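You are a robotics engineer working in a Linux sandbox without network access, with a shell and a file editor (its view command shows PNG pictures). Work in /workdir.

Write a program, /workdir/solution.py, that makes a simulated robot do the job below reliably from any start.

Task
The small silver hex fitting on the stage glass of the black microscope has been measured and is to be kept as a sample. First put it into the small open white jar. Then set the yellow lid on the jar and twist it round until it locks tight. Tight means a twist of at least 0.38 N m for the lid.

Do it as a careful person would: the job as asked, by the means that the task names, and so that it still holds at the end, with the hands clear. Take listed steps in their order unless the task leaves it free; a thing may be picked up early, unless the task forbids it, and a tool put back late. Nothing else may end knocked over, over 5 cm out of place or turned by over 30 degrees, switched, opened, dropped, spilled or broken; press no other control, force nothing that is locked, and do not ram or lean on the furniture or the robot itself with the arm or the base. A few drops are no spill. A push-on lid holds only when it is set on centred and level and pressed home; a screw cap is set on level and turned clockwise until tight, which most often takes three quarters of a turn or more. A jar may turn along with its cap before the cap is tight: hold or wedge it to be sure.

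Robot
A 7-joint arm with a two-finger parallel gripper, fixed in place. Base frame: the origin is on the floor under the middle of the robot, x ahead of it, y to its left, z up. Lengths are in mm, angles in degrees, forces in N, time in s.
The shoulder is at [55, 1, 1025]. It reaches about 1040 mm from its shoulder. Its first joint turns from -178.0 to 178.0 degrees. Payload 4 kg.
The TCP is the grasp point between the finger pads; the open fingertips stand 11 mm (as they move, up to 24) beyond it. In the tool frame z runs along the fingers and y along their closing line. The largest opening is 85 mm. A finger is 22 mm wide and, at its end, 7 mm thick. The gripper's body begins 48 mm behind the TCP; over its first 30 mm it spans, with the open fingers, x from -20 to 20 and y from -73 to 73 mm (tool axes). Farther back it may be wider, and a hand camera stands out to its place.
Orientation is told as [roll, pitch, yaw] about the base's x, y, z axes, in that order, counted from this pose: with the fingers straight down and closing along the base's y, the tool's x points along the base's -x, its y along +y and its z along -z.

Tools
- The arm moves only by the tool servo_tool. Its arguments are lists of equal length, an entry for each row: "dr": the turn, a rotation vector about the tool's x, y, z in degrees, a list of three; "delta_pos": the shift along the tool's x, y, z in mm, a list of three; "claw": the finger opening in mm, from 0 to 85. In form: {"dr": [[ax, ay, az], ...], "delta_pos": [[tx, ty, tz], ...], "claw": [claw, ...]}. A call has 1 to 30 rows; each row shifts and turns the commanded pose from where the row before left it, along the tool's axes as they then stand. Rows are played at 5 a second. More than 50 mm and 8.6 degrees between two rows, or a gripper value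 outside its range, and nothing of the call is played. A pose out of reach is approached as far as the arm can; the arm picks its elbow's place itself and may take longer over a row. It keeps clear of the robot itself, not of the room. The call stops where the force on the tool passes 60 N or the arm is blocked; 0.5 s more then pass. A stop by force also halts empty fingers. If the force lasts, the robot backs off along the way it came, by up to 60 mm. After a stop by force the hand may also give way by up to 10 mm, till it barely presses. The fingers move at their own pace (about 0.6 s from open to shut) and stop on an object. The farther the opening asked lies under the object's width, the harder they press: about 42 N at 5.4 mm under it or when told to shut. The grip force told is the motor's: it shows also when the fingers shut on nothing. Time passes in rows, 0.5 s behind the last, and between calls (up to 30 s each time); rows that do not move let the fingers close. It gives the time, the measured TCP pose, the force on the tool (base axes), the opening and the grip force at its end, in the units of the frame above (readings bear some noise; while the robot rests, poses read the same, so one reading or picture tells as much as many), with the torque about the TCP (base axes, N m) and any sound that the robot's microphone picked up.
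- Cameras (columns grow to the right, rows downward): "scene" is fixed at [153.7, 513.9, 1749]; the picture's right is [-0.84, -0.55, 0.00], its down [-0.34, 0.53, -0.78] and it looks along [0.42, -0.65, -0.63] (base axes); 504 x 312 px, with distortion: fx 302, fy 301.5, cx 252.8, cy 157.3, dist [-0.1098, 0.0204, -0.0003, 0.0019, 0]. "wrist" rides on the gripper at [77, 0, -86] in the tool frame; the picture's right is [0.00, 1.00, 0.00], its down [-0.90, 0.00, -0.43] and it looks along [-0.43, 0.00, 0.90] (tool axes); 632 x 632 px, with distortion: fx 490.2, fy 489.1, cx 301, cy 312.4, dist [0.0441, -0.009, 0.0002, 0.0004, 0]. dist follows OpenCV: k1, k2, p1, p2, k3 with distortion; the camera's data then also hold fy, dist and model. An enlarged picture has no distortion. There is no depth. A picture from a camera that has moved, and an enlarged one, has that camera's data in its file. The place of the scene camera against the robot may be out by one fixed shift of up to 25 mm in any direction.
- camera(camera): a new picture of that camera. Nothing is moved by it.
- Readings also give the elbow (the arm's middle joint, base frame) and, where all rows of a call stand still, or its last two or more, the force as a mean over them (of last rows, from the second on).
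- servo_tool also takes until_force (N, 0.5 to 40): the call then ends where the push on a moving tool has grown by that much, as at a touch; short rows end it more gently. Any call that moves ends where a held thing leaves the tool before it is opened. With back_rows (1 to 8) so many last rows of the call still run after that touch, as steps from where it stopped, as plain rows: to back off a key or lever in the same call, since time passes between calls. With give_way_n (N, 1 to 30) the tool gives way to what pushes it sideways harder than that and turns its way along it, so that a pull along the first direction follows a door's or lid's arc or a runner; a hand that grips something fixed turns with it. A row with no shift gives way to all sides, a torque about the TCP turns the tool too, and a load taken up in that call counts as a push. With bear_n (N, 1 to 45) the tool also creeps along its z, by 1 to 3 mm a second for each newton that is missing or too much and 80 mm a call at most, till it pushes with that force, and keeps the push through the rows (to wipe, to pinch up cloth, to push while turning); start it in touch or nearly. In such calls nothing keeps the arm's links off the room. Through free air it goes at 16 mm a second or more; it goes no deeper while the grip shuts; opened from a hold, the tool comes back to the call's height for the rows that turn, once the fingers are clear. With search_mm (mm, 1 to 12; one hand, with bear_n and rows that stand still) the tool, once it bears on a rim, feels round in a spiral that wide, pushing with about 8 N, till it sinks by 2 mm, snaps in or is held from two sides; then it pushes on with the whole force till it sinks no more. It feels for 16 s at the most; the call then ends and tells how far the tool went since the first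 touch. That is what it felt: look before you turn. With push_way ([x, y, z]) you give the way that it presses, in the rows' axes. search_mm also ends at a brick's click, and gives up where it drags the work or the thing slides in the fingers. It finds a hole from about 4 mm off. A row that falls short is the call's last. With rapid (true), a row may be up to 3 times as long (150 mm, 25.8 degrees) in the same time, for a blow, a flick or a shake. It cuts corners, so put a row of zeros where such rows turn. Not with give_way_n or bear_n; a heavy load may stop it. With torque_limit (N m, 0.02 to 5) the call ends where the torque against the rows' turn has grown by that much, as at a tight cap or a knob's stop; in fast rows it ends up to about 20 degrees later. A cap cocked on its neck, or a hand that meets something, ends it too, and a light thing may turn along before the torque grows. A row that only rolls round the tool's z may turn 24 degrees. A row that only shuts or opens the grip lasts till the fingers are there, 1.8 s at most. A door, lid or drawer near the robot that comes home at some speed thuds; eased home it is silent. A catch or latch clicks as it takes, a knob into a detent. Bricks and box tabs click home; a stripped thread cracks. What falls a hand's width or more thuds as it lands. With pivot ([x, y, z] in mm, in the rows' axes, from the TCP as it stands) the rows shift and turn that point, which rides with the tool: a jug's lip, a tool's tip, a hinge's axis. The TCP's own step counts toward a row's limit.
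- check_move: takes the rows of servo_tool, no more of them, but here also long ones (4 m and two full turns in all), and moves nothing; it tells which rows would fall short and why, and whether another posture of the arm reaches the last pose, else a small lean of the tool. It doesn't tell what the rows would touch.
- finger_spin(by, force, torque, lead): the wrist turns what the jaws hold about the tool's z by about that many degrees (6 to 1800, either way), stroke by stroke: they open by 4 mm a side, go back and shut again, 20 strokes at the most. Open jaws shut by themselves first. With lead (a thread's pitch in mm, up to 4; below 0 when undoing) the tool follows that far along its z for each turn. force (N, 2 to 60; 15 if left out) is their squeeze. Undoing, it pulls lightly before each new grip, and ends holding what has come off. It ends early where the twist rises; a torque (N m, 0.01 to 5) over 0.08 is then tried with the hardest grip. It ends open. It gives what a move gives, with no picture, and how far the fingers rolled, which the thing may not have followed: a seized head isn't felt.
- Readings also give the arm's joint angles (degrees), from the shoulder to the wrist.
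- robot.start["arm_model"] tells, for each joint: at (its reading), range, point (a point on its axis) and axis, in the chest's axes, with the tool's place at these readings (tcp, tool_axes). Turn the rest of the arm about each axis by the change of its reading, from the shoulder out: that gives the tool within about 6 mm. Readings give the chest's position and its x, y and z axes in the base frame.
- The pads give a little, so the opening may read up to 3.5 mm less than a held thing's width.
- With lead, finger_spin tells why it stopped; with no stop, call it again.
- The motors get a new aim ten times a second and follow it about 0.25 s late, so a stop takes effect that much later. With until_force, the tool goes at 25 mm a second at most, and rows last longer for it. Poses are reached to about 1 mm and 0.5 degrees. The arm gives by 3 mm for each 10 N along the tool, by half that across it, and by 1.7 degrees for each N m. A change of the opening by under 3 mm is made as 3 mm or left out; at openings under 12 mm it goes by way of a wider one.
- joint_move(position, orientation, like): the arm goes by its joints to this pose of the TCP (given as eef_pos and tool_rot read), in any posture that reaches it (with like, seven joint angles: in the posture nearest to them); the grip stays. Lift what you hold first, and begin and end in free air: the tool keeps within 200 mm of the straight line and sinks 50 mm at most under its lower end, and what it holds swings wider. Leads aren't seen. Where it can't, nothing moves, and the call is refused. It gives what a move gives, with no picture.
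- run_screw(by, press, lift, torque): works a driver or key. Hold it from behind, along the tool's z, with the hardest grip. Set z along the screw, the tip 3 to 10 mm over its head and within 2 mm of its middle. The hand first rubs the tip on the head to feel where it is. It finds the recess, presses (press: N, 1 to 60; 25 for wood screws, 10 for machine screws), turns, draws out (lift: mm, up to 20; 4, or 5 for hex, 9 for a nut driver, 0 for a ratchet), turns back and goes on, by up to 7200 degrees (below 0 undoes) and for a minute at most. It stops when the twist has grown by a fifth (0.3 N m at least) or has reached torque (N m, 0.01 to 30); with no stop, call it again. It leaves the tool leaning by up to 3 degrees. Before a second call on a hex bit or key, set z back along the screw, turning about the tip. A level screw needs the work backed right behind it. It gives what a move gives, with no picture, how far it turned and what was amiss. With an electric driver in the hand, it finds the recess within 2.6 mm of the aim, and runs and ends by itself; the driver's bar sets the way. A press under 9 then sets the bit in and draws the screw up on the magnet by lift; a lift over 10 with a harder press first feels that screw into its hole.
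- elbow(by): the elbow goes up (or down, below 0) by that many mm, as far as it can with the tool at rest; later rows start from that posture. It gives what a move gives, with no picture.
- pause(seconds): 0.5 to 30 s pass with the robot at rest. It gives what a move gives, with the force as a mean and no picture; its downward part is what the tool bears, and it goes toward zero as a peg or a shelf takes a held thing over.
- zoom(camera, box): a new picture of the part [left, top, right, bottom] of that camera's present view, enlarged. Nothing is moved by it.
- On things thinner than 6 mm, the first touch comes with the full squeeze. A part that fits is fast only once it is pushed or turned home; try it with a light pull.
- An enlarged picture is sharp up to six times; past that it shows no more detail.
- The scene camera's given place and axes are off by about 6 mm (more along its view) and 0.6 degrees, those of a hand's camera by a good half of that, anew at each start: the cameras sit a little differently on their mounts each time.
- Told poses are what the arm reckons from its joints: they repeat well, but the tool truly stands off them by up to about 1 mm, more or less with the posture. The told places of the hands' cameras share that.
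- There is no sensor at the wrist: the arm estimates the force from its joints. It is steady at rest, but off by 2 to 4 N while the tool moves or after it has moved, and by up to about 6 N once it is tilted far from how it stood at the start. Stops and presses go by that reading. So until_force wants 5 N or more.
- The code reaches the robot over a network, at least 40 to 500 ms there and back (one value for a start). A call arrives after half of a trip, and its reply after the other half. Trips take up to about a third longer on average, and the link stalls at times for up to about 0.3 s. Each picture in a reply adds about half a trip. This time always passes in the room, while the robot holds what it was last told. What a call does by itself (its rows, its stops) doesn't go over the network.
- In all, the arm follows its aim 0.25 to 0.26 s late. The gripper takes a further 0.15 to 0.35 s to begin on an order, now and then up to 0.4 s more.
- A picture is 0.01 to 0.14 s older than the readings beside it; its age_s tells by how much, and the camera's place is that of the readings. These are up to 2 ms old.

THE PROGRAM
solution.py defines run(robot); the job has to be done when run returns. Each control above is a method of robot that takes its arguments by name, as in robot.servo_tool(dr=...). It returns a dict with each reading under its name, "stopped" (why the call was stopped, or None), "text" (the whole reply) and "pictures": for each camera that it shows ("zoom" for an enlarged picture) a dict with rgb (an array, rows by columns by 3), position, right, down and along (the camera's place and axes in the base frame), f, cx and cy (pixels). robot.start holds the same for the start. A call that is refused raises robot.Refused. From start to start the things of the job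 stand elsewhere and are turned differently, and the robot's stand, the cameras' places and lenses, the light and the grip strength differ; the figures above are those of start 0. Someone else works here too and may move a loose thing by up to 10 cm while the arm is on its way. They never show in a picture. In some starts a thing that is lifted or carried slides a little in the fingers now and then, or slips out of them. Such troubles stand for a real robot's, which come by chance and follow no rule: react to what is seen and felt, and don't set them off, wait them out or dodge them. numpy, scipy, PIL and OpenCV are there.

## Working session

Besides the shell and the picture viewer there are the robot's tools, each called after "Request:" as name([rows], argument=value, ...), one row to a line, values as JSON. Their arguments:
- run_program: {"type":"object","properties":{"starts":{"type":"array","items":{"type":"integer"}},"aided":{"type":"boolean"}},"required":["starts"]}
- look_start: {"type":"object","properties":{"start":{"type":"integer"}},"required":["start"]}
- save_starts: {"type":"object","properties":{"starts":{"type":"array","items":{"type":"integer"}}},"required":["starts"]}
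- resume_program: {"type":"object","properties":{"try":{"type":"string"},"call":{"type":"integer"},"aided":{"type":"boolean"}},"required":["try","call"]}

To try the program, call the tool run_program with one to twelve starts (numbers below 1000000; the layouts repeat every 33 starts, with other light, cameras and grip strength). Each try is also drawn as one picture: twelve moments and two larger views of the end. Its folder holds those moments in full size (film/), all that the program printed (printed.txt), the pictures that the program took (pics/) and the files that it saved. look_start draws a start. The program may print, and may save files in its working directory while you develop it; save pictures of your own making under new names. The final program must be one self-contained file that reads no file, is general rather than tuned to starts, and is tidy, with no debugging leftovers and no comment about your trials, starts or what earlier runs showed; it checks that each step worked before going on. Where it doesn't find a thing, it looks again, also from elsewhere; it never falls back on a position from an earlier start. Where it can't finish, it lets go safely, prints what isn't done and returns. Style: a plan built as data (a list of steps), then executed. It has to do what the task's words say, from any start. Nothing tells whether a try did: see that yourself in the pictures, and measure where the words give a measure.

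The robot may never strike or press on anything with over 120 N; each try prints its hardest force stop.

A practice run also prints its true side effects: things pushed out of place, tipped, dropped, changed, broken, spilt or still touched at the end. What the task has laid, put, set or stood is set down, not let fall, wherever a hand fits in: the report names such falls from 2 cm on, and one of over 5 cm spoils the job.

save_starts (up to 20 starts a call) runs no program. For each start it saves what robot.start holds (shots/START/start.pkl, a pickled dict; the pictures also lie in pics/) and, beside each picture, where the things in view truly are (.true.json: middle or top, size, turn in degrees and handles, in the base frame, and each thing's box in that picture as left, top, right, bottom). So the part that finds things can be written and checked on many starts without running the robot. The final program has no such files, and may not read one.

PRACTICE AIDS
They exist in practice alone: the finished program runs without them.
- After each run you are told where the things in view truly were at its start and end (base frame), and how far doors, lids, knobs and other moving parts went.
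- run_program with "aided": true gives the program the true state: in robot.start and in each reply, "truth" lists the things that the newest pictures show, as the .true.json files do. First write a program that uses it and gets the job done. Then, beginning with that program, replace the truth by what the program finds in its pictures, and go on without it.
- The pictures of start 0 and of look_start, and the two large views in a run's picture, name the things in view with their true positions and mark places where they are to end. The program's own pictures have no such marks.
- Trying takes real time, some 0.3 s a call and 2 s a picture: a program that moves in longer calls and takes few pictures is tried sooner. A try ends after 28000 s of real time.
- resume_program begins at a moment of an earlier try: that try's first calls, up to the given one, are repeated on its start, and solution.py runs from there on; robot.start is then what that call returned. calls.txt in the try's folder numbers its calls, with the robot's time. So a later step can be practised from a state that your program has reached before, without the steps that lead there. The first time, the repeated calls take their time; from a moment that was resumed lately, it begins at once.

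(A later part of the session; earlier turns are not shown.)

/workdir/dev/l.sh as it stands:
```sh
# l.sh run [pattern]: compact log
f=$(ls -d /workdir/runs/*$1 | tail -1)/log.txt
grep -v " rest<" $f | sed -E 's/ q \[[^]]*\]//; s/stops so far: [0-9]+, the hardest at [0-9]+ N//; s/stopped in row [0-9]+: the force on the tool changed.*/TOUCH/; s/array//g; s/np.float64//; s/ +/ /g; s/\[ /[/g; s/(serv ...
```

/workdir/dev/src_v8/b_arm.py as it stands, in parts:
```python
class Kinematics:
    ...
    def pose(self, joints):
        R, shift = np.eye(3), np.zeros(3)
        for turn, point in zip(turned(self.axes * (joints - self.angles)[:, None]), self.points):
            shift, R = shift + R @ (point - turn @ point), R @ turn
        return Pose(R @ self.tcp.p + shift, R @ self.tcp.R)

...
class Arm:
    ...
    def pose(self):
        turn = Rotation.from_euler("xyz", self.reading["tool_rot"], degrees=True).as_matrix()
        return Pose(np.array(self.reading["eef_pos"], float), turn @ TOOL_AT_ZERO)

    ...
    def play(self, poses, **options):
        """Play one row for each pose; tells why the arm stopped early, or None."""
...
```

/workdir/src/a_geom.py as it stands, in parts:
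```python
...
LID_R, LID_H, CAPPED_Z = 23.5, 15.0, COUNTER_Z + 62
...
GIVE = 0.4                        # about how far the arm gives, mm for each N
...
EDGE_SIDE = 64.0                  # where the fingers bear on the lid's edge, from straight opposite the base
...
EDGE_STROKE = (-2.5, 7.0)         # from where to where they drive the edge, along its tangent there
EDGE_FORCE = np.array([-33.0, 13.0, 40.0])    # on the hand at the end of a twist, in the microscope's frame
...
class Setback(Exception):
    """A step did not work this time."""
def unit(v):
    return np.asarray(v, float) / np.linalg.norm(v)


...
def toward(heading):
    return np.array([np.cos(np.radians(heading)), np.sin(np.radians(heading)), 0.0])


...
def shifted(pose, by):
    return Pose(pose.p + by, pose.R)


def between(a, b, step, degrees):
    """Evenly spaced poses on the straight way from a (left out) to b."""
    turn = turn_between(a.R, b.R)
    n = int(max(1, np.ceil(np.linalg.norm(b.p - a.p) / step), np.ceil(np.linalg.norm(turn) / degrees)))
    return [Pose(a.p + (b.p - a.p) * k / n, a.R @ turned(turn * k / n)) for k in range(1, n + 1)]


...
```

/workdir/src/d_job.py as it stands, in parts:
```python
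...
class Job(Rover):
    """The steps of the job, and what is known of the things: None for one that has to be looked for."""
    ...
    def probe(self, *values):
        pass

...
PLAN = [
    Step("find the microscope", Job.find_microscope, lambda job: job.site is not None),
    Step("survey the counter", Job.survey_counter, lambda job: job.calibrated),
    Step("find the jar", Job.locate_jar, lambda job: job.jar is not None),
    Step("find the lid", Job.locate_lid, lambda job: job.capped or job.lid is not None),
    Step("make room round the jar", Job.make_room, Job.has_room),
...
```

Request:
run_program(starts=[31,28,33,34,36,37], aided=true)

```text
start 31: the program ran to its end; ended at 325 s after 168 calls; force stops 0; side effects: none; picture: runs/079_start31/film.png
truly, at the start (base frame, mm): hex fitting middle [620.0, -166.0, 1155.0], turned -71.0 degrees; yellow-lidded specimen jar middle [469.0, 227.0, 943.0], turned 124.0 degrees; measuring microscope lamp dial middle [491.0, -90.0, 978.0], turned to 180.0 degrees (shut 0.0, open 180.0); measuring microscope stage middle [640.0, -201.0, 1114.0], slid to 0.0 (shut -20.0, open 20.0); measuring microscope front feed screw middle [474.0, -263.0, 1062.0], turned to 0.0 degrees (shut -3600.0, open 3600.0); measuring microscope cross slide middle [639.0, -200.0, 1062.0], slid to 0.0 (shut -20.0, open 20.0); measuring microscope head middle [685.0, -200.0, 1423.0], slid to 10.0 (shut 0.0, open 40.0); fourth counter unit shallow drawer middle [580.0, -310.0, 765.0], slid to 0.0 (shut 0.0, open 394.0); third counter unit shallow drawer middle [580.0, 155.0, 766.0], slid to 0.0 (shut 0.0, open 394.0)
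truly, at the end (base frame, mm): yellow-lidded specimen jar middle [469.0, 227.0, 943.0], turned -43.0 degrees; lid middle [469.0, 227.0, 968.0], turned -155.0 degrees; third counter unit shallow drawer middle [580.0, 155.0, 766.0], slid to 0.0 (shut 0.0, open 394.0); micrometer case middle [550.0, 525.0, 926.0], turned -90.0 degrees; instrument case middle [800.0, 245.0, 944.0], turned -90.0 degrees; outside micrometer middle [550.0, 520.0, 935.0], turned -90.0 degrees; instrument case middle [749.0, 445.0, 927.0], turned -92.0 degrees; measuring microscope cross slide middle [639.0, -200.0, 1062.0], slid to 0.0 (shut -20.0, open 20.0); measuring microscope stage middle [640.0, -201.0, 1114.0], slid to 0.0 (shut -20.0, open 20.0)
truly, parts that move: measuring microscope lamp dial turns from 0 (shut) to 180 (open) degrees: 180 at the start, 180 to 180 on the way, 180 at the end; measuring microscope stage slides from -20 (shut) to 20 (open) mm: 0 at the start, 0 to 0 on the way, 0 at the end; measuring microscope front feed screw turns from -3600 (shut) to 3600 (open) degrees: 0 at the start, 0 to 0 on the way, 0 at the end; measuring microscope cross slide slides from -20 (shut) to 20 (open) mm: 0 at the start, 0 to 0 on the way, 0 at the end; measuring microscope head slides from 0 (shut) to 40 (open) mm: 10 at the start, 10 to 10 on the way, 10 at the end; fourth counter unit shallow drawer slides from 0 (shut) to 394 (open) mm: 0 at the start, 0 to 0 on the way, 0 at the end; third counter unit shallow drawer slides from 0 (shut) to 394 (open) mm: 0 at the start, 0 to 0 on the way, 0 at the end; measuring microscope side feed screw turns from -3600 (shut) to 3600 (open) degrees: 0 at the start, 0 to 0 on the way, 0 at the end

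start 28: the program ran to its end; ended at 320 s after 169 calls; force stops 0; side effects: none; picture: runs/079_start28/film.png
truly, at the start (base frame, mm): hex fitting middle [703.0, -147.0, 1155.0], turned -53.0 degrees; yellow-lidded specimen jar middle [631.0, 134.0, 943.0], turned 81.0 degrees; measuring microscope lamp dial middle [591.0, -90.0, 978.0], turned to 180.0 degrees (shut 0.0, open 180.0); lid middle [573.0, 220.0, 921.0], turned -90.0 degrees; measuring microscope front feed screw middle [574.0, -263.0, 1062.0], turned to 0.0 degrees (shut -3600.0, open 3600.0); measuring microscope stage middle [740.0, -201.0, 1114.0], slid to 0.0 (shut -20.0, open 20.0); measuring microscope cross slide middle [739.0, -200.0, 1062.0], slid to 0.0 (shut -20.0, open 20.0)
truly, at the end (base frame, mm): yellow-lidded specimen jar middle [632.0, 133.0, 943.0], turned -105.0 degrees; lid middle [632.0, 133.0, 968.0], turned -172.0 degrees; measuring microscope cross slide middle [739.0, -200.0, 1062.0], slid to 0.0 (shut -20.0, open 20.0); measuring microscope stage middle [740.0, -201.0, 1114.0], slid to 0.0 (shut -20.0, open 20.0); instrument case middle [923.0, 140.0, 944.0], turned -90.0 degrees; micrometer case middle [673.0, 420.0, 926.0], turned -90.0 degrees; outside micrometer middle [673.0, 415.0, 935.0], turned -90.0 degrees; measuring microscope front feed screw middle [574.0, -263.0, 1062.0], turned to 0.0 degrees (shut -3600.0, open 3600.0)
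truly, parts that move: measuring microscope lamp dial turns from 0 (shut) to 180 (open) degrees: 180 at the start, 180 to 180 on the way, 180 at the end; measuring microscope front feed screw turns from -3600 (shut) to 3600 (open) degrees: 0 at the start, 0 to 0 on the way, 0 at the end; measuring microscope stage slides from -20 (shut) to 20 (open) mm: 0 at the start, 0 to 0 on the way, 0 at the end; measuring microscope cross slide slides from -20 (shut) to 20 (open) mm: 0 at the start, 0 to 0 on the way, 0 at the end; measuring microscope head slides from 0 (shut) to 40 (open) mm: 10 at the start, 10 to 10 on the way, 10 at the end; third counter unit shallow drawer slides from 0 (shut) to 394 (open) mm: 0 at the start, 0 to 0 on the way, 0 at the end; measuring microscope side feed screw turns from -3600 (shut) to 3600 (open) degrees: 0 at the start, 0 to 0 on the way, 0 at the end

start 33: the program ran to its end; ended at 413 s after 229 calls; force stops 0; side effects: none; picture: runs/079_start33/film.png
truly, at the start (base frame, mm): hex fitting middle [668.0, -235.0, 1155.0], turned 179.0 degrees; yellow-lidded specimen jar middle [479.0, 144.0, 943.0], turned 160.0 degrees; measuring microscope lamp dial middle [541.0, -90.0, 978.0], turned to 180.0 degrees (shut 0.0, open 180.0); lid middle [550.0, 220.0, 921.0], turned -90.0 degrees; measuring microscope front feed screw middle [524.0, -263.0, 1062.0], turned to 0.0 degrees (shut -3600.0, open 3600.0); measuring microscope stage middle [690.0, -201.0, 1114.0], slid to 0.0 (shut -20.0, open 20.0); measuring microscope cross slide middle [689.0, -200.0, 1062.0], slid to 0.0 (shut -20.0, open 20.0)
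truly, at the end (base frame, mm): yellow-lidded specimen jar middle [484.0, 145.0, 943.0], turned -13.0 degrees; lid middle [484.0, 145.0, 968.0], turned -100.0 degrees; measuring microscope lamp dial middle [541.0, -90.0, 978.0], turned to 180.0 degrees (shut 0.0, open 180.0); third counter unit shallow drawer middle [630.0, 155.0, 766.0], slid to 0.0 (shut 0.0, open 394.0); measuring microscope front feed screw middle [524.0, -263.0, 1062.0], turned to 0.0 degrees (shut -3600.0, open 3600.0); measuring microscope stage middle [690.0, -201.0, 1114.0], slid to 0.0 (shut -20.0, open 20.0); measuring microscope cross slide middle [689.0, -200.0, 1062.0], slid to 0.0 (shut -20.0, open 20.0); micrometer case middle [650.0, 420.0, 926.0], turned -90.0 degrees
truly, parts that move: measuring microscope lamp dial turns from 0 (shut) to 180 (open) degrees: 180 at the start, 180 to 180 on the way, 180 at the end; measuring microscope front feed screw turns from -3600 (shut) to 3600 (open) degrees: 0 at the start, 0 to 0 on the way, 0 at the end; measuring microscope stage slides from -20 (shut) to 20 (open) mm: 0 at the start, 0 to 0 on the way, 0 at the end; measuring microscope cross slide slides from -20 (shut) to 20 (open) mm: 0 at the start, 0 to 0 on the way, 0 at the end; measuring microscope head slides from 0 (shut) to 40 (open) mm: 10 at the start, 10 to 10 on the way, 10 at the end; third counter unit shallow drawer slides from 0 (shut) to 394 (open) mm: 0 at the start, 0 to 0 on the way, 0 at the end; measuring microscope side feed screw turns from -3600 (shut) to 3600 (open) degrees: 0 at the start, 0 to 0 on the way, 0 at the end; fourth counter unit shallow drawer slides from 0 (shut) to 394 (open) mm: 0 at the start, 0 to 0 on the way, 0 at the end

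start 34: the program ran to its end; ended at 463 s after 213 calls; force stops 0; side effects: none; picture: runs/079_start34/film.png
truly, at the start (base frame, mm): hex fitting middle [609.0, 312.0, 1155.0], turned 68.0 degrees; yellow-lidded specimen jar middle [350.0, 303.0, 943.0], turned -173.0 degrees; measuring microscope front feed screw middle [556.0, 114.0, 1062.0], turned to 0.0 degrees (shut -3600.0, open 3600.0); measuring microscope power button middle [795.0, -39.0, 955.0], slid to -0.0 (shut 0.0, open 3.0); measuring microscope side feed screw middle [819.0, 89.0, 1124.0], turned to 0.0 degrees (shut -3600.0, open 3600.0); measuring microscope lamp dial middle [446.0, 248.0, 978.0], turned to 180.0 degrees (shut 0.0, open 180.0); measuring microscope stage middle [630.0, 275.0, 1114.0], slid to 0.0 (shut -20.0, open 20.0); measuring microscope cross slide middle [629.0, 275.0, 1062.0], slid to 0.0 (shut -20.0, open 20.0)
truly, at the end (base frame, mm): yellow-lidded specimen jar middle [349.0, 305.0, 943.0], turned -36.0 degrees; lid middle [349.0, 305.0, 968.0], turned -85.0 degrees; measuring microscope lamp dial middle [446.0, 248.0, 978.0], turned to 180.0 degrees (shut 0.0, open 180.0); measuring microscope front feed screw middle [556.0, 114.0, 1062.0], turned to 0.0 degrees (shut -3600.0, open 3600.0); measuring microscope cross slide middle [629.0, 275.0, 1062.0], slid to 0.0 (shut -20.0, open 20.0); measuring microscope stage middle [630.0, 275.0, 1114.0], slid to 0.0 (shut -20.0, open 20.0); third counter unit shallow drawer middle [336.0, 485.0, 766.0], slid to 0.0 (shut 0.0, open 394.0); instrument case middle [476.0, 603.0, 944.0], turned -45.0 degrees
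truly, parts that move: measuring microscope front feed screw turns from -3600 (shut) to 3600 (open) degrees: 0 at the start, 0 to 0 on the way, 0 at the end; measuring microscope power button slides from 0 (shut) to 3 (open) mm: -0 at the start, -0 to -0 on the way, -0 at the end; measuring microscope side feed screw turns from -3600 (shut) to 3600 (open) degrees: 0 at the start, 0 to 0 on the way, 0 at the end; measuring microscope lamp dial turns from 0 (shut) to 180 (open) degrees: 180 at the start, 180 to 180 on the way, 180 at the end; measuring microscope stage slides from -20 (shut) to 20 (open) mm: 0 at the start, 0 to 0 on the way, 0 at the end; measuring microscope cross slide slides from -20 (shut) to 20 (open) mm: 0 at the start, 0 to 0 on the way, 0 at the end; measuring microscope head slides from 0 (shut) to 40 (open) mm: 10 at the start, 10 to 10 on the way, 10 at the end; third counter unit shallow drawer slides from 0 (shut) to 394 (open) mm: 0 at the start, 0 to 0 on the way, 0 at the end

start 36: the program ran to its end; ended at 352 s after 180 calls; force stops 0; side effects: none; picture: runs/079_start36/film.png
truly, at the start (base frame, mm): hex fitting middle [629.0, -194.0, 1155.0], turned 86.0 degrees; yellow-lidded specimen jar middle [475.0, 177.0, 943.0], turned 128.0 degrees; lid middle [367.0, 270.0, 921.0], turned -90.0 degrees; outside micrometer middle [467.0, 465.0, 935.0], turned -90.0 degrees; micrometer case middle [467.0, 470.0, 926.0], turned -90.0 degrees; instrument case middle [667.0, 390.0, 927.0], turned -93.0 degrees; measuring microscope lamp dial middle [441.0, -40.0, 978.0], turned to 180.0 degrees (shut 0.0, open 180.0); instrument case middle [717.0, 190.0, 944.0], turned -90.0 degrees; third counter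 unit shallow drawer middle [530.0, 205.0, 766.0], slid to 0.0 (shut 0.0, open 394.0)
truly, at the end (base frame, mm): yellow-lidded specimen jar middle [476.0, 177.0, 943.0], turned -28.0 degrees; lid middle [476.0, 177.0, 968.0], turned -148.0 degrees; measuring microscope lamp dial middle [441.0, -40.0, 978.0], turned to 180.0 degrees (shut 0.0, open 180.0); instrument case middle [717.0, 190.0, 944.0], turned -90.0 degrees; micrometer case middle [467.0, 470.0, 926.0], turned -90.0 degrees; third counter unit shallow drawer middle [530.0, 205.0, 766.0], slid to 0.0 (shut 0.0, open 394.0); instrument case middle [667.0, 390.0, 927.0], turned -93.0 degrees; measuring microscope cross slide middle [589.0, -150.0, 1062.0], slid to 0.0 (shut -20.0, open 20.0); measuring microscope stage middle [590.0, -151.0, 1114.0], slid to 0.0 (shut -20.0, open 20.0); measuring microscope front feed screw middle [424.0, -213.0, 1062.0], turned to 0.0 degrees (shut -3600.0, open 3600.0)
truly, parts that move: measuring microscope lamp dial turns from 0 (shut) to 180 (open) degrees: 180 at the start, 180 to 180 on the way, 180 at the end; third counter unit shallow drawer slides from 0 (shut) to 394 (open) mm: 0 at the start, 0 to 0 on the way, 0 at the end; measuring microscope head slides from 0 (shut) to 40 (open) mm: 10 at the start, 10 to 10 on the way, 10 at the end; measuring microscope stage slides from -20 (shut) to 20 (open) mm: 0 at the start, 0 to 0 on the way, 0 at the end; measuring microscope front feed screw turns from -3600 (shut) to 3600 (open) degrees: 0 at the start, 0 to 0 on the way, 0 at the end; measuring microscope cross slide slides from -20 (shut) to 20 (open) mm: 0 at the start, 0 to 0 on the way, 0 at the end; measuring microscope focus screw turns from 0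 (shut) to 1440 (open) degrees: 360 at the start, 360 to 360 on the way, 360 at the end; measuring microscope side feed screw turns from -3600 (shut) to 3600 (open) degrees: 0 at the start, 0 to 0 on the way, 0 at the end

start 37: the program ran to its end; ended at 380 s after 195 calls; force stops 0; side effects: none; picture: runs/079_start37/film.png
truly, at the start (base frame, mm): hex fitting middle [743.0, -209.0, 1155.0], turned -68.0 degrees; yellow-lidded specimen jar middle [738.0, 131.0, 943.0], turned -35.0 degrees; measuring microscope lamp dial middle [591.0, -140.0, 978.0], turned to 180.0 degrees (shut 0.0, open 180.0); lid middle [550.0, 256.0, 921.0], turned -90.0 degrees; measuring microscope front feed screw middle [574.0, -313.0, 1062.0], turned to 0.0 degrees (shut -3600.0, open 3600.0)
truly, at the end (base frame, mm): yellow-lidded specimen jar middle [739.0, 130.0, 943.0], turned 162.0 degrees; lid middle [739.0, 130.0, 968.0], turned -149.0 degrees; instrument case middle [900.0, 176.0, 944.0], turned -90.0 degrees; measuring microscope lamp dial middle [591.0, -140.0, 978.0], turned to 180.0 degrees (shut 0.0, open 180.0); third counter unit shallow drawer middle [680.0, 105.0, 766.0], slid to 0.0 (shut 0.0, open 394.0); instrument case middle [850.0, 376.0, 927.0], turned -93.0 degrees; measuring microscope cross slide middle [739.0, -250.0, 1062.0], slid to 0.0 (shut -20.0, open 20.0); measuring microscope stage middle [740.0, -251.0, 1114.0], slid to 0.0 (shut -20.0, open 20.0); micrometer case middle [650.0, 456.0, 926.0], turned -90.0 degrees; outside micrometer middle [650.0, 451.0, 935.0], turned -90.0 degrees; measuring microscope front feed screw middle [574.0, -313.0, 1062.0], turned to 0.0 degrees (shut -3600.0, open 3600.0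)
truly, parts that move: measuring microscope lamp dial turns from 0 (shut) to 180 (open) degrees: 180 at the start, 180 to 180 on the way, 180 at the end; measuring microscope front feed screw turns from -3600 (shut) to 3600 (open) degrees: 0 at the start, 0 to 0 on the way, 0 at the end; measuring microscope head slides from 0 (shut) to 40 (open) mm: 10 at the start, 10 to 10 on the way, 10 at the end; measuring microscope stage slides from -20 (shut) to 20 (open) mm: 0 at the start, 0 to 0 on the way, 0 at the end; measuring microscope cross slide slides from -20 (shut) to 20 (open) mm: 0 at the start, 0 to 0 on the way, 0 at the end; third counter unit shallow drawer slides from 0 (shut) to 394 (open) mm: 0 at the start, 0 to 0 on the way, 0 at the end; measuring microscope focus screw turns from 0 (shut) to 1440 (open) degrees: 360 at the start, 360 to 360 on the way, 360 at the end; measuring microscope side feed screw turns from -3600 (shut) to 3600 (open) degrees: 0 at the start, 0 to 0 on the way, 0 at the end
```

```bash
cd /workdir; python dev/sum.py 079; cat /tmp/mock1.txt; cat dev/mk.sh; cat dev/sum.py
```

```text
079_start28 fsftpfftsrwttB grip 45 fill 0.13 REL -54 -67 +13 DONE | put the fitting into the jar: the jar is not where it was | T 0.46 N m. | T 0.49 N m.
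079_start31 fsftpfftsrwttB grip 39 fill 0.18 REL -97 -112 +15 DONE | put the fitting into the jar: the jar is not where it was | T 0.55 N m. | T 0.54 N m.
079_start33 fsmftpfmftsrwttBfB grip 34 fill 0.15 REL -73 -87 +14 DONE | put the fitting into the jar: the jar is not where it was | T 0.45 N m. | T 0.56 N m. | put the jar back:  (stopped in row 7: the held thing left the tool)
079_start34 fsmftptsrwttttB grip 38 fill 0.16 REL -38 -49 +11 DONE | T 0.33 N m. | T 0.40 N m. | T 0.46 N m. | T 0.47 N m.
079_start36 fsftftpfftsrwttB grip 36 fill 0.03,0.17 REL -103 -120 +17 DONE | take the fitting: the fitting is not as it was | put the fitting into the jar: the jar is not where it was | T 0.54 N m. | T 0.52 N m.
079_start37 fsmftptsrwtttB grip 33 fill 0.21 REL 62 49 +13 DONE | T 0.36 N m. | T 0.44 N m. | T 0.43 N m.
cd /workdir; cat src/*.py "$@" > solution.py; python -m pyflakes solution.py 2>/dev/null; python -c "import ast;ast.parse(open('solution.py').read())"
# sum.py NNN : one block per try of that run number
import sys,glob,re
for d in sorted(glob.glob(f'/workdir/runs/{sys.argv[1]}_start*'),key=lambda d:int(d.split('start')[1])):
    L=open(d+'/log.txt').read().split('\n'); step=None; rel={}
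    out=[]
    for l in L:
        if l.startswith('STEP'): step=l[5:].split(' call')[0]
        m=re.search(r'REL (-?\d+)',l)
        if m: rel.setdefault(step,[]).append(int(m[1]))
        if re.match(r'^[a-z][a-z ]*: |Not done|Traceback|\w*Error|The lid bore',l): out.append(l.replace('the arm did not get there','').replace('; the commanded pose is now the measured one','').replace('The lid bore a twist of','T')[:130])
    a=rel.get('wedge the jar',[None])[0]; b=(rel.get('put the jar back') or rel.get('twist the lid tight') or [None])[-1]
    fill=[re.search(r'(True|False) \[([\d.]+)',l).group(2) for l in L if 'jar_is_filled' in l and '[' in l]
    grip=max([float(m[1]) for l in L for m in [re.search(r' g 4\d\.\d (\d+\.\d)',l)] if m] or [0])
    steps=''.join(l.split()[1][0] if 'back' not in l else 'B' for l in L if l.startswith('STEP'))
    print(d.split('/')[-1],steps,f'grip {grip:.0f} fill',','.join(fill),'REL',a,b,'+%d'%((a-b+180)%360-180) if None not in (a,b) else '', 'DONE' if 'lid is tight' in L[-2] else 'FAIL','|',' | '.join(out))
```

```bash
cd /workdir; cat dev/tw.py; python dev/tw.py 079; sh dev/l.sh 079_start34 "." 150 | awk '/STEP twist/{n++} n>=3' | head -70
```

```text
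# tw.py runs: per twist: touch height, vision error, forces, REL
import sys,glob,re,numpy as np
for r in sys.argv[1:]:
  for d in sorted(glob.glob(f'/workdir/runs/{r}_start*'),key=lambda d:int(d.split('start')[1])):
    L=open(d+'/log.txt').read().split('\n')
    idx=[i for i,l in enumerate(L) if l.startswith('STEP twist')]
    for i in idx:
        j=next((k for k in range(i+1,len(L)) if L[k].startswith('STEP')),len(L))
        B=L[i:j]; rel=[int(m[1]) for l in B for m in [re.search(r'REL (-?\d+)',l)] if m]
        tr=[np.array(eval(m[1])) for l in B for m in [re.search(r'lid(\[[^]]*\])',l)] if m and 'PIC' in l]
        se=[np.array(m[1].split(),float) for l in B for m in [re.search(r'find_lid \[([^]]*)\]',l)] if m]
        z=[float(m[1].split()[2]) for l in B for m in [re.search(r'feel<t[a-z_]*edge\S* \[([^]]*)\]',l)] if m]
        zs=[float(m[1].split()[2]) for l in B for m in [re.search(r'twist<tighten\S* \[([^]]*)\]',l)] if m]
        pr=[np.array(m[1].split(),float) for l in B for m in [re.search(r'# probe \[([^]]*)\]',l)] if m]
        if not z or not pr: continue
        print(d.split('/')[-1],'z',z,'err',(se[0]-tr[0]-0.5*np.sign(tr[0]))[:2].round(1) if tr else '','REL',rel,'moved',(se[-1]-se[0])[:2].round(0),'sink %.1f'%(z[-1]-min(zs)))
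        print('     T',' '.join('%.0f'%p[4] for p in pr),'| s',' '.join('%.0f'%p[5] for p in pr))
079_start28 z [993.7] err [-0.1  0.7] REL [-54, -65] moved [ 1. -3.] sink 1.0
     T 13 25 37 46 49 | s -1 1 3 6 8
079_start28 z [993.7] err [-0.4  0.7] REL [-65, -67] moved [ 0. -2.] sink 0.7
     T 12 22 35 49 58 | s -1 2 6 6 9
079_start31 z [992.5] err [-0.2  1.6] REL [-97, -113] moved [-0. -3.] sink 1.6
     T 13 26 34 44 55 61 | s -1 0 2 4 6 8
079_start31 z [992.5] err [-0.8  0.7] REL [-113, -112] moved [ 0. -1.] sink 0.6
     T 13 27 38 48 54 57 | s -1 -0 1 2 3 5
079_start33 z [993.7] err [0.2 1.1] REL [-73, -85] moved [-0. -3.] sink 1.1
     T 15 26 38 45 48 | s -1 1 3 6 9
079_start33 z [993.0] err [0.7 1.2] REL [-85, -87] moved [ 2. -4.] sink 0.7
     T 15 27 38 48 56 58 | s -1 0 2 4 5 8
079_start34 z [993.7] err [ 0.9 -0.2] REL [-38, -46] moved [ 2. -3.] sink 1.1
     T 11 26 33 34 | s -2 1 3 8
079_start34 z [994.2] err [0.6 0. ] REL [-46, -48] moved [ 2. -4.] sink 2.1
     T 18 30 40 47 38 | s -1 1 2 6 11
079_start34 z [993.9] err [1.  0.4] REL [-48, -49] moved [ 4. -3.] sink 1.2
     T 12 30 40 46 50 | s -1 0 2 4 8
079_start34 z [993.5] err [0.7 0.3] REL [-49, -49] moved [ 5. -9.] sink 0.5
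     T 13 26 37 47 52 | s -1 -0 2 4 7
079_start36 z [992.7] err [0.3 1.2] REL [-103, -120] moved [-0. -5.] sink 1.5
     T 13 26 40 48 56 54 | s -1 1 2 4 6 12
079_start36 z [993.4] err [0.  1.3] REL [-120, -119] moved [-1. -2.] sink 0.8
     T 18 34 43 52 56 | s -1 -0 1 1 2
079_start37 z [994.1] err [0.  0.1] REL [62, 51] moved [ 0. -7.] sink 2.1
     T 16 29 35 41 36 | s -1 1 3 6 10
079_start37 z [993.0] err [0.4 0. ] REL [51, 49] moved [-2. -6.] sink 1.6
     T 13 24 34 43 45 44 | s -1 -1 1 2 6 12
079_start37 z [992.2] err [-0.5  0.1] REL [49, 48] moved [ 2. -6.] sink 1.1
     T 9 16 31 43 56 | s -1 1 2 4 7
STEP twist the lid tight call 162
163 t372 swing<swing_to<go [407.2 211.9 1040.1] h-51.7 t39.9 r-23.8 F [-0.4 -1.5 0.5] Tz -0.19 g 59.9 0.0 
165 PIC 26 tighten_lid<action fit[478, 192, 933]y-22t0 jar[480, 188, 943]y-34t0 lid[480, 188, 968]y-82t0 REL -48
 find_lid [481.5 188.9 968.5] [0.8, 0.47] 0.0s
166 t375 grip<touch_edge<tighten_lid [407.1 211.7 1040.1] h-51.7 t39.9 r-23.8 F [-0.5 -1.7 0.1] Tz -0.18 g 0.0 30.5 
167 t379 move<settle<touch_edge [443.8 198.5 1001.1] h-51.6 t40.1 r-23.6 F [-0.7 -1.1 -0.3] Tz -0.33 g 0.0 30.8 
169 t382 feel<touch_edge<tighten_lid [443.6 198.8 993.9] h-51.7 t40.1 r-23.6 F [0. -1.3 -0.2] Tz -0.13 g 0.0 27.6 TOUCH
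170 t384 twist<tighten_lid<action [445.8 199.9 993.2] h-51.7 t40.4 r-23.8 F [-8.2 -4. 12.2] Tz -0.18 g 0.0 27.9 
# probe [-7.6 3.2 12.8 15.2 12.2 -0.7]
171 t385 twist<tighten_lid<action [447.2 200.6 993.3] h-51.9 t40.4 r-23.7 F [-18.6 -7.9 21. ] Tz -0.25 g 0.0 27.8 
# probe [-17.7 7.8 21.6 29.1 29.8 0.4]
172 t387 twist<tighten_lid<action [448.3 201.9 993. ] h-52.1 t40.5 r-23.7 F [-23.1 -9.7 26.8] Tz -0.41 g 0.0 27.7 
# probe [-22.1 9.7 27.4 36.7 40.2 2. ]
173 t388 twist<tighten_lid<action [448.8 203.4 993.1] h-51.9 t40.6 r-23.8 F [-25.3 -10.1 31.5] Tz -0.42 g 0.0 28.2 
# probe [-23.9 11. 32.1 41.6 46. 3.5]
174 t389 twist<tighten_lid<action [450.5 207.2 992.7] h-51.9 t40.7 r-23.9 F [-26.2 -7.9 34.7] Tz -0.42 g 0.0 27.8 
# probe [-23. 13.2 35.3 44.2 49.7 7.7]
The lid bore a twist of 0.46 N m.
175 t391 unload<tighten_lid<action [450. 205.5 992.8] h-51.4 t40.4 r-23.9 F [-1.9 -0.6 5.1] Tz -0.03 g 0.0 27.3 
176 t392 move<tighten_lid<action [412.6 216.6 1035.7] h-51.6 t40.1 r-23.6 F [0. -1.2 -1.4] Tz -0.08 g 0.0 30.4 
177 t394 grip<tighten_lid<action [412.7 216.5 1035.5] h-51.7 t40.1 r-23.6 F [-0.1 -1.1 -1.5] Tz -0.09 g 60.3 0.1 
179 PIC 27 tighten_lid<action fit[482, 190, 933]y-29t0 jar[484, 185, 943]y-42t0 lid[484, 185, 968]y-91t0 REL -49
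 find_lid [485. 185.8 968.5] [0.8, 0.45] 0.0s
STEP twist the lid tight call 179
180 t398 swing<swing_to<go [411.3 208.6 1039.7] h-51.6 t40.1 r-23.6 F [-0.1 -1.9 -1. ] Tz -0.08 g 60.3 0.1 
182 PIC 28 tighten_lid<action fit[482, 190, 933]y-29t0 jar[484, 185, 943]y-42t0 lid[484, 185, 968]y-91t0 REL -49
 find_lid [485.2 185.8 968.5] [0.8, 0.46] 0.0s
183 t402 grip<touch_edge<tighten_lid [411.4 208.9 1039.9] h-51.6 t40.1 r-23.6 F [-0.3 -1.6 -1.1] Tz -0.11 g 0.0 28.4 
184 t405 move<settle<touch_edge [447.4 195.5 1000.8] h-51.9 t39.7 r-23.7 F [-1.4 -0.5 -1.3] Tz -0.27 g 0.0 28.4 
186 t409 feel<touch_edge<tighten_lid [447.7 196.1 993.5] h-51.9 t39.7 r-23.7 F [0.5 -0.8 -0.4] Tz -0.19 g 0.0 28.9 TOUCH
187 t410 twist<tighten_lid<action [449. 196.9 993.3] h-52.0 t40.0 r-23.9 F [-9.5 -4.1 12.5] Tz -0.33 g 0.0 27.9 
# probe [-8. 3.3 13.7 16.2 12.6 -1.3]
188 t411 twist<tighten_lid<action [450. 197.7 993. ] h-52.1 t40.2 r-23.9 F [-17.8 -6.9 20.9] Tz -0.37 g 0.0 28.5 
# probe [-15.8 7.2 22.1 28.3 25.7 -0.2]
189 t413 twist<tighten_lid<action [451.3 199.7 993.2] h-52.1 t40.3 r-23.9 F [-23.5 -8.2 26.9] Tz -0.43 g 0.0 28.5 
# probe [-20.8 10.3 28.1 36.6 36.9 2.1]
190 t414 twist<tighten_lid<action [452.1 201.7 993.3] h-52.1 t40.4 r-23.9 F [-27.5 -9.3 33.4] Tz -0.44 g 0.0 27.5 
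# probe [-24.4 12.4 34.6 44.3 47.2 4.2]
191 t415 twist<tighten_lid<action [453. 204.7 993.2] h-52.1 t40.4 r-24.0 F [-28.8 -8.2 34. ] Tz -0.43 g 0.0 27.8 
# probe [-24.5 14. 35.2 45.3 52.4 7.4]
The lid bore a twist of 0.47 N m.
192 t417 unload<tighten_lid<action [452.8 203.2 992.2] h-51.5 t40.2 r-24.1 F [-1.8 -0.9 3.5] Tz -0.12 g 0.0 28.6 
193 t418 move<tighten_lid<action [416. 213.6 1036.7] h-51.6 t40.0 r-23.8 F [0.7 -0.8 -1.4] Tz -0.22 g 0.0 28.4 
194 t420 grip<tighten_lid<action [416.1 213.6 1036.5] h-51.6 t40.0 r-23.8 F [0.5 -1.2 -1.4] Tz -0.19 g 60.7 0.0 
196 PIC 29 tighten_lid<action fit[490, 183, 933]y-59t0 jar[489, 176, 943]y-72t0 lid[489, 176, 968]y-121t0 REL -49
 find_lid [489.9 176.5 968.5] [0.79, 0.48] 0.0s
STEP put the jar back call 196
197 t426 swing<swing_to<go [416. 214. 1106.5] h-51.7 t39.9 r-23.9 F [-0.8 -1.4 -0.4] Tz -0.22 g 60.7 0.1 
198 t435 swing<swing_to<go [457.1 159.6 1084.9] h26.9 t30.1 r0.1 F [-0.2 0.2 0.1] Tz -0.37 g 60.7 0.0 
200 PIC 30 carry_jar<move_jar<put_jar_back<action fit[490, 183, 933]y-59t0 jar[489, 176, 943]y-72t0 lid[489, 176, 968]y-121t0 REL -49
 find_lid [490.1 175.9 968.5] [0.78, 0.59] 0.0s
201 t440 move<carry_jar<move_jar [457. 159.8 1034.5] h27.4 t30.0 r0.1 F [0.3 0. 0.3] Tz -0.24 g 60.7 0.1 
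203 PIC 31 carry_jar<move_jar<put_jar_back<action fit[490, 183, 933]y-59t0 jar[489, 176, 943]y-72t0 lid[489, 176, 968]y-121t0 REL -49
 find_lid [489.7 175.5 968.5] [0.78, 0.62] 0.0s
204 t446 move<settle<carry_jar [483. 172.6 982.2] h27.0 t29.9 r0.1 F [0.2 -0.5 -1.4] Tz -0.42 g 60.7 0.1 
205 t448 grip<take<carry_jar [482.9 172.4 982.5] h26.9 t29.9 r0.1 F [0.2 -0.5 -1.3] Tz -0.42 g 46.6 37.9 
206 t449 move<carry_jar<move_jar [483.2 171.6 994.4] h26.9 t29.9 r0.1 F [-0.4 -0.2 -1.3] Tz -0.34 g 46.6 37.8 
207 t453 move<carry_jar<move_jar [346.6 297.6 995. ] h63.2 t30.2 r-0.4 F [0.3 0.5 -2.2] Tz -0.17 g 46.6 37.3 
208 t456 feel<lower_jar<set_jar_down [346.6 298.2 982.6] h63.2 t30.1 r-0.3 F [-0.3 -0.2 -0.1] Tz -0.4 g 46.6 37.7 TOUCH
209 t458 grip<release<set_jar_down [346.5 298.1 982.6] h63.2 t30.2 r-0.3 F [0.1 0.3 -0.9] Tz -0.38 g 62.2 0.1 
210 t459 move<set_jar_down<move_jar [333. 270.6 1034.1] h63.2 t30.2 r-0.3 F [0.4 0.7 -0.7] Tz -0.27 g 62.2 0.0 
212 PIC 32 set_jar_down<move_jar<put_jar_back<action fit[346, 311, 933]y-23t0 jar[349, 305, 943]y-36t0 lid[349, 305, 968]y-85t0 REL -49
 find_lid [349.9 304.4 968.5] [0.8, 0.7] 0.0s
213 t462 move<set_jar_down<move_jar [332.3 271.1 1083.9] h63.2 t30.1 r-0.3 F [-0.3 1.2 -1.4] Tz -0.5 g 62.2 0.1 
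The fitting is in the jar and the lid is tight.
```

```bash
cd /workdir; cat dev/res.py; grep -n "^STEP" runs/079_start34/log.txt; grep -n "^STEP twist" runs/079_start37/log.txt; cat /tmp/mock1.txt; grep -h -A0 "^start" runs/079_start34/log.txt; cat runs/079_start34/calls.txt | sed -n 120,130p | cut -c1-200
```

```text
# res.py run call : build solution.py that resumes at the plan step that began after that call
import sys,pickle,glob,base64,subprocess
r=glob.glob(f'/workdir/runs/*{sys.argv[1]}')[-1]; S=pickle.load(open(r+'/states.pkl','rb'))
if len(sys.argv)<3: print({k:v['step'] for k,v in S.items()}); sys.exit()
st=S[int(sys.argv[2])]; st['n']=int(sys.argv[2])
open('/workdir/dev/state.py','w').write(f"\nSTATE = {base64.b64encode(pickle.dumps(st))!r}\n")
subprocess.run(['sh','/workdir/dev/mk.sh','dev/harness.py','dev/state.py']+sys.argv[3:])
2:STEP find the microscope call 0
20:STEP survey the counter call 13
44:STEP make room round the jar call 29
65:STEP find the fitting call 46
73:STEP take the fitting call 51
84:STEP put the fitting into the jar call 60
103:STEP take the lid call 74
113:STEP set the lid on the jar call 82
122:STEP run the lid down its thread call 88
140:STEP wedge the jar call 105
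164:STEP twist the lid tight call 125
191:STEP twist the lid tight call 144
218:STEP twist the lid tight call 162
244:STEP twist the lid tight call 179
270:STEP put the jar back call 196
153:STEP twist the lid tight call 119
183:STEP twist the lid tight call 140
212:STEP twist the lid tight call 159
start fit[609, 312, 1155]y68t0 jar[350, 303, 943]y-173t0
120 297.9 s servo_tool
121 299.4 s servo_tool
122 301.0 s servo_tool
123 302.3 s servo_tool
124 302.7 s camera
125 304.4 s servo_tool
126 305.6 s servo_tool
127 312.1 s joint_move
128 318.2 s joint_move
129 319.8 s joint_move
130 321.2 s servo_tool
```

```bash
cd /workdir; pgrep -af mock | head -3; cat /tmp/mock1.txt; cat > dev/x.py <<'E'

PROBES = 1
PRESS = np.array([-20.0, 13.0, 47.0])
def twist(self, tare):
    arm, start, heading = self.arm, self.arm.pose.p, self.site.yaw + 90 - EDGE_SIDE
    force, twists = np.zeros(3), [0.0, 0.0]
    for lean in (0, 0, 0, 0, 0.2, 0.4, 0.6, 0.8, 1, 1, 1, 1):
        goal = self.site.axes @ unit(PRESS + lean * (EDGE_FORCE - PRESS))
        full = 54 - max(0, tare @ goal)
        step = GIVE * (force - goal * min(full, np.linalg.norm(force) * 0.8 + 22))
        if arm.play(between(arm.pose, shifted(arm.pose, step), 4, 7)):
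            raise Setback("the fingers do not stay on the lid's edge")
        force, way = arm.force - tare, EDGE_STROKE[0] + (arm.pose.p - start) @ toward(heading)
        twists = sorted(twists + [-force @ toward(heading - np.degrees(way / LID_R)) * LID_R / 1000])
        self.probe(*(force @ self.site.axes), np.linalg.norm(arm.force), -force @ toward(heading - np.degrees(way / LID_R)) * LID_R / 10, way, -force @ toward(heading) * LID_R / 10, arm.pose.p[2] - start[2])
        if way > EDGE_STROKE[1] or arm.pose.p[2] < start[2] - 2.5:
            break
    return twists[-2]
Job.twist = twist
N = [0]
_t = Job.tighten_lid
def tl(self):
    N[0] += 1
    if N[0] > 3: raise KeyError
    _t(self); self.firm_twists = 0
PLAN[-2] = PLAN[-2]._replace(action=tl)
E
python dev/res.py 079_start34 125 dev/x.py
```

```text
14920 timeout 1500 python dev/mock.py range(33) [100,101]
```

Request:
resume_program(try="079_start34", call=125, aided=true)

```text
start 34: the program ran to its end; ended at 480 s after 111 calls; force stops 0; side effects: none; picture: runs/080_start34/film.png
truly, at the start (base frame, mm): hex fitting middle [609.0, 312.0, 1155.0], turned 68.0 degrees; yellow-lidded specimen jar middle [350.0, 303.0, 943.0], turned -173.0 degrees; measuring microscope front feed screw middle [556.0, 114.0, 1062.0], turned to 0.0 degrees (shut -3600.0, open 3600.0); measuring microscope power button middle [795.0, -39.0, 955.0], slid to -0.0 (shut 0.0, open 3.0); measuring microscope side feed screw middle [819.0, 89.0, 1124.0], turned to 0.0 degrees (shut -3600.0, open 3600.0); measuring microscope lamp dial middle [446.0, 248.0, 978.0], turned to 180.0 degrees (shut 0.0, open 180.0); measuring microscope stage middle [630.0, 275.0, 1114.0], slid to 0.0 (shut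 -20.0, open 20.0); measuring microscope cross slide middle [629.0, 275.0, 1062.0], slid to 0.0 (shut -20.0, open 20.0)
truly, at the end (base frame, mm): yellow-lidded specimen jar middle [474.0, 195.0, 943.0], turned -49.0 degrees; lid middle [474.0, 195.0, 968.0], turned -99.0 degrees; measuring microscope front feed screw middle [556.0, 114.0, 1062.0], turned to 0.0 degrees (shut -3600.0, open 3600.0); measuring microscope lamp dial middle [446.0, 248.0, 978.0], turned to 180.0 degrees (shut 0.0, open 180.0); measuring microscope cross slide middle [629.0, 275.0, 1062.0], slid to 0.0 (shut -20.0, open 20.0); measuring microscope stage middle [630.0, 275.0, 1114.0], slid to 0.0 (shut -20.0, open 20.0); fourth counter unit shallow drawer middle [664.0, 155.0, 765.0], slid to 0.0 (shut 0.0, open 394.0); measuring microscope side feed screw middle [819.0, 89.0, 1124.0], turned to 0.0 degrees (shut -3600.0, open 3600.0)
truly, parts that move: measuring microscope front feed screw turns from -3600 (shut) to 3600 (open) degrees: 0 at the start, 0 to 0 on the way, 0 at the end; measuring microscope power button slides from 0 (shut) to 3 (open) mm: -0 at the start, -0 to -0 on the way, -0 at the end; measuring microscope side feed screw turns from -3600 (shut) to 3600 (open) degrees: 0 at the start, 0 to 0 on the way, 0 at the end; measuring microscope lamp dial turns from 0 (shut) to 180 (open) degrees: 180 at the start, 180 to 180 on the way, 180 at the end; measuring microscope stage slides from -20 (shut) to 20 (open) mm: 0 at the start, 0 to 0 on the way, 0 at the end; measuring microscope cross slide slides from -20 (shut) to 20 (open) mm: 0 at the start, 0 to 0 on the way, 0 at the end; measuring microscope head slides from 0 (shut) to 40 (open) mm: 10 at the start,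 10 to 10 on the way, 10 at the end; third counter unit shallow drawer slides from 0 (shut) to 394 (open) mm: 0 at the start, 0 to 0 on the way, 0 at the end
```

```bash
cd /workdir; cat > dev/pr.sh <<'E'
grep -E "^# probe|STEP|bore|feel<|: the " runs/$1/log.txt | sed -E 's/fit\[[^]]*\]\S* //; s/ +/ /g; s/ F \[.*//' | cut -c1-150
E
sh dev/pr.sh 080_start34
```

```text
STEP twist the lid tight call 125
135 t331 servo feel<touch_edge<tighten_lid [438.2 205.1 993.6] h-51.5 t39.8 r-23.6
# probe [-9.2 5.8 14.5 18. 11.8 -1.8 13.4 -0.6] jar[476, 195, 943]y-8t1 lid[476, 195, 968]y-45t1 REL -37
# probe [-13.9 7.8 29.6 33.2 20.2 -0.7 21.2 -1.4] jar[477, 194, 942]y-8t1 lid[477, 195, 968]y-48t1 REL -40
# probe [-17.2 11.1 40.7 45. 24.7 -0.1 24.8 -2. ] jar[478, 194, 942]y-9t1 lid[477, 194, 968]y-50t1 REL -41
# probe [-18.5 11.2 45.5 49.8 29.4 1. 27.6 -2.1] jar[478, 193, 942]y-10t1 lid[478, 193, 968]y-54t1 REL -44
# probe [-19.8 12.6 46.4 51.4 32.9 2.1 28.8 -2.2] jar[479, 192, 942]y-12t1 lid[479, 193, 968]y-57t1 REL -45
# probe [-21.9 14.5 45.8 52.3 39.3 3.7 31.4 -2.3] jar[479, 192, 942]y-14t1 lid[479, 192, 968]y-61t1 REL -47
# probe [-19.3 13.8 42. 47.7 39.6 6.9 26.5 -2.6] jar[480, 191, 943]y-18t1 lid[480, 192, 968]y-66t2 REL -48
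The lid bore a twist of 0.39 N m.
STEP twist the lid tight call 155
162 t365 servo feel<touch_edge<tighten_lid [444.3 198.1 994.2] h-51.8 t40.2 r-23.7
# probe [-6.4 2.6 13.5 15.6 10.4 -1. 10.9 -1.2] jar[483, 188, 943]y-20t0 lid[483, 188, 968]y-68t1 REL -48
# probe [-12.7 5.5 26.8 30.6 20.9 -0.3 21.2 -1.7] jar[483, 188, 942]y-22t1 lid[483, 188, 968]y-69t1 REL -47
# probe [-18.8 10.7 39. 45. 29.3 0.4 28.6 -1.9] jar[484, 187, 942]y-24t1 lid[484, 187, 968]y-71t1 REL -47
# probe [-20. 10.5 44.9 50.7 33.4 1.2 31.4 -2.1] jar[485, 187, 942]y-26t1 lid[485, 187, 967]y-74t1 REL -48
# probe [-20.1 11.7 45.3 51.3 34.4 2.2 30.3 -2.3] jar[486, 186, 942]y-29t1 lid[486, 187, 967]y-76t1 REL -47
# probe [-21.5 12.1 45.3 52. 38.9 3. 33. -2.3] jar[486, 186, 942]y-30t1 lid[486, 186, 968]y-78t1 REL -48
# probe [-24.1 13.4 46.9 54.9 44. 3.2 37.2 -2.6] jar[487, 185, 942]y-31t1 lid[487, 185, 968]y-79t1 REL -48
The lid bore a twist of 0.39 N m.
STEP twist the lid tight call 182
189 t399 servo feel<touch_edge<tighten_lid [452.4 193.2 993.6] h-52.1 t39.7 r-23.5
# probe [-7.6 4.2 13.8 16.1 10.4 -2. 11.9 -0.9] jar[490, 182, 943]y-31t1 lid[490, 182, 968]y-79t1 REL -48
# probe [-13.8 8.1 27.6 31.6 18.5 -1.7 20.8 -1.4] jar[490, 181, 942]y-31t1 lid[490, 182, 968]y-79t1 REL -48
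# probe [-18.5 10.1 37.6 42.8 25.4 -1.9 28.7 -1.6] jar[491, 181, 942]y-32t1 lid[491, 181, 968]y-80t1 REL -48
# probe [-23. 12. 45.7 52.3 32.6 -1.6 36.1 -1.9] jar[492, 180, 942]y-33t1 lid[492, 181, 968]y-81t1 REL -48
# probe [-22.2 12.2 47.7 53.7 30.7 -1.7 34.3 -2. ] jar[492, 179, 942]y-34t1 lid[492, 180, 967]y-82t1 REL -48
# probe [-22.7 12. 46.2 52.6 32.7 -1.3 35.5 -1.9] jar[492, 179, 942]y-35t1 lid[492, 179, 968]y-83t1 REL -48
# probe [-26.4 13. 45.1 53.7 41.1 -0.6 42.5 -1.8] jar[493, 178, 942]y-37t1 lid[493, 179, 968]y-85t1 REL -48
# probe [-26.8 12.9 43.7 52.7 45.5 1. 43.3 -2. ] jar[493, 178, 943]y-40t1 lid[493, 178, 968]y-89t1 REL -49
# probe [-23.2 15.6 40.3 48.8 44.2 4.9 33.1 -2.3] jar[494, 177, 943]y-43t2 lid[494, 178, 968]y-93t2 REL -50
# probe [-18.9 15.1 38.7 45.2 45.1 11.2 24.2 -2.8] jar[493, 178, 943]y-50t3 lid[494, 179, 968]y-100t3 REL -50
The lid bore a twist of 0.45 N m.
STEP wedge the jar call 215
228 t467 servo feel<lower_jar<wedge_jar [459. 173.7 975.2] h63.0 t70.3 r0.2
230 t471 servo feel<wedge_jar<action [468.4 182.3 978.2] h63.0 t69.9 r-0.3
231 t473 servo feel<lower_jar<set_jar_down [468.4 182.3 975.1] h63.1 t70.2 r0.0
STEP twist the lid tight call 236
```

```bash
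cd /workdir; ls dev | tr '\n' ' '; echo; grep -l "finger_spin\|torque_limit" -r dev | head -20; ls runs | wc -l; ls runs | sed 's/_start/:/' | tr '\n' ' ' | cut -c1-2500; cat /tmp/mock1.txt
```

```text
acc.py acc2.py acc3.py base.py cal1.py cal2.py cal3.py cal4.py cal5.py cal6.py cal7.py cal8.py cal9.py comp.py drop.py e1.py e10.py e11.py e12.py e13.py e14.py e15.py e16.py e17.py e18.py e2.py e3.py e4.py e5.py e6.py e7.py e8.py e9.py ed.py err.py err2.py fd.py fev.py fit2.py fov.py fset.pkl fset.py fshow.py g.sh harness.py hf.py hl.py hl2.py hl3.py holds.py l.sh lay.py lay2.py lay3.py lay4.py lay5.py lay6.py lay7.py lay8.py lay9.py layouts.pkl lg.sh lib.py lp.py lp2.py lp3.py lp4.py lp5.py lp6.py lp7.py m1.py m2.py m3.py m4.py m5.py m6.py m7.py mk.sh mock.py mos.py mounts.pkl mv.py pr.sh pv.py r1.py reach.py res.py sites.pkl sites2.pkl slide.py slips.py src_v1 src_v2 src_v3 src_v4 src_v5 src_v6 src_v7 src_v8 st.py state.py stop.py sum.py t1.py t10.py t11.py t12.py t2.py t3.py t4.py t5.py t6.py t7.py t8.py t9.py tw.py v1.py v2.py v3.py v4.py v5.py v6.py v7.py x.py x1.py x10.py x11.py x12.py x13.py x14.py x2.py x3.py x4.py x5.py x6.py x7.py x8.py x9.py y0.py y1.py y2.py y3.py z1.py 
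dev/e12.py
dev/x8.py
dev/x1.py
dev/e8.py
dev/e6.py
dev/e9.py
149
002:1 004:0 005:0 006:0 007:0 008:0 009:0 010:0 011:0 012:0 013:0 014:0 015:0 016:0 017:0 018:0 019:0 020:0 021:0 022:0 023:14 023:16 023:19 023:2 023:22 023:25 023:29 023:7 024:0 025:0 026:0 027:0 028:0 029:1 029:3 029:4 029:5 029:6 029:8 030:0 031:0 031:4 032:0 032:5 033:0 034:0 035:0 036:0 037:0 038:0 039:0 040:0 041:0 042:0 043:0 044:4 045:4 046:4 047:4 048:4 049:4 050:4 051:4 052:0 053:0 054:4 055:4 056:4 057:4 058:4 059:4 060:4 061:4 062:4 063:4 064:4 065:0 065:1 065:2 065:3 065:4 065:5 066:1 066:12 066:2 066:22 066:3 066:7 067:0 067:4 067:7 068:0 068:1 068:2 068:3 068:4 068:5 069:4 070:10 070:11 070:13 070:2 070:8 070:9 071:10 071:11 071:12 071:2 071:6 071:7 071:8 071:9 072:2 073:2 074:12 074:13 074:14 074:15 074:2 074:8 075:14 075:16 075:17 075:18 075:19 075:20 075:21 075:22 076:20 077:19 077:20 077:22 077:23 077:24 077:25 077:26 078:27 078:28 078:29 078:30 078:31 078:32 079:28 079:31 079:33 079:34 079:36 079:37 080:34 
10/100 ok n133 18s off0 hand(0, 'take_fitting') link(62, 'find_microscope')  drop -110,57,1140 t99 h130 1x put the fitting into the jar: the arm did not get there (left the tool)
19/100 FAIL n285 43s off6 hand(5, 'take') link(58, 'survey_counter')  drop -88,373,914 t99 h-42 1x put the fitting into the jar: the arm did not get there (left the tool) | 1x Not done: find the fitting; shift the fitting to where it can be taken; take the fitting; put the fitting into
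22/100 ok n186 24s off10 hand(5, 'carry_jar') link(40, 'survey_counter') ['carry_jar'] drop -69,28,1140 t99 h-74 1x put the fitting into the jar: the arm did not get there (left the tool)
26/100 FAIL n260 34s off19 hand(13, 'recover') link(63, 'survey_counter')  drop -15,90,1140 t99 h4 1x put the fitting into the jar: the arm did not get there (left the tool) | 11x shift the fitting to where it can be taken: the fingers did not shut on the fitting | 1x Not done: find the fitting; shift the fitting to where it can
28/100 FAIL n52 57s off0 hand(15, 'take_fitting') link(62, 'find_microscope')  drop -79,261,914 t180 h35 1x put the fitting into the jar: the arm did not get there (left the tool) | 11x take the fitting: there is no clear way for the arm | 1x Not done: take the fitting; put the fitting into the jar; take the lid; set the lid on 
1/101 FAIL n120 22s off2 hand(9, 'take_fitting') link(48, 'back_off')  drop -26,143,1140 t99 h-65 1x put the fitting into the jar: the arm did not get there (left the tool) | 11x put the fitting into the jar: there is no clear way for the arm | 1x Not done: put the fitting into the jar; take the lid; set the lid on the jar; run 
2/101 FAIL n852 238s off10 hand(4, 'locate_fitting') link(57, 'survey_counter') ['back_off', 'look_down_on_jar'] drop -23,201,1140 t99 h-105 1x put the fitting into the jar: the arm did not get there (left the tool) | 11x find the fitting: the fitting is not to be seen | 1x Not done: find the fitting; shift the fitting to where 
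19/101 ok n181 19s off6 hand(-3, 'bottle_fitting') link(58, 'survey_counter')  drop -242,371,914 t99 h-91 1x put the fitting into the jar: the arm did not get there (left the tool)
22/101 ok n164 19s off10 hand(5, 'carry_jar') link(40, 'survey_counter') ['carry_jar'] drop -234,288,914 t99 h30 1x put the fitting into the jar: the arm did not get there (left the tool)
28/101 FAIL n230 31s off0 hand(10, 'shift_fitting') link(15, 'shift_fitting')  drop -106,386,914 t99 h-141 1x put the fitting into the jar: the arm did not get there (left the tool) | 11x shift the fitting to where it can be taken: the fingers did not shut on the fitting | 1x Not done: find the fitting; shift the fitting to wher
10 bad of 66
```

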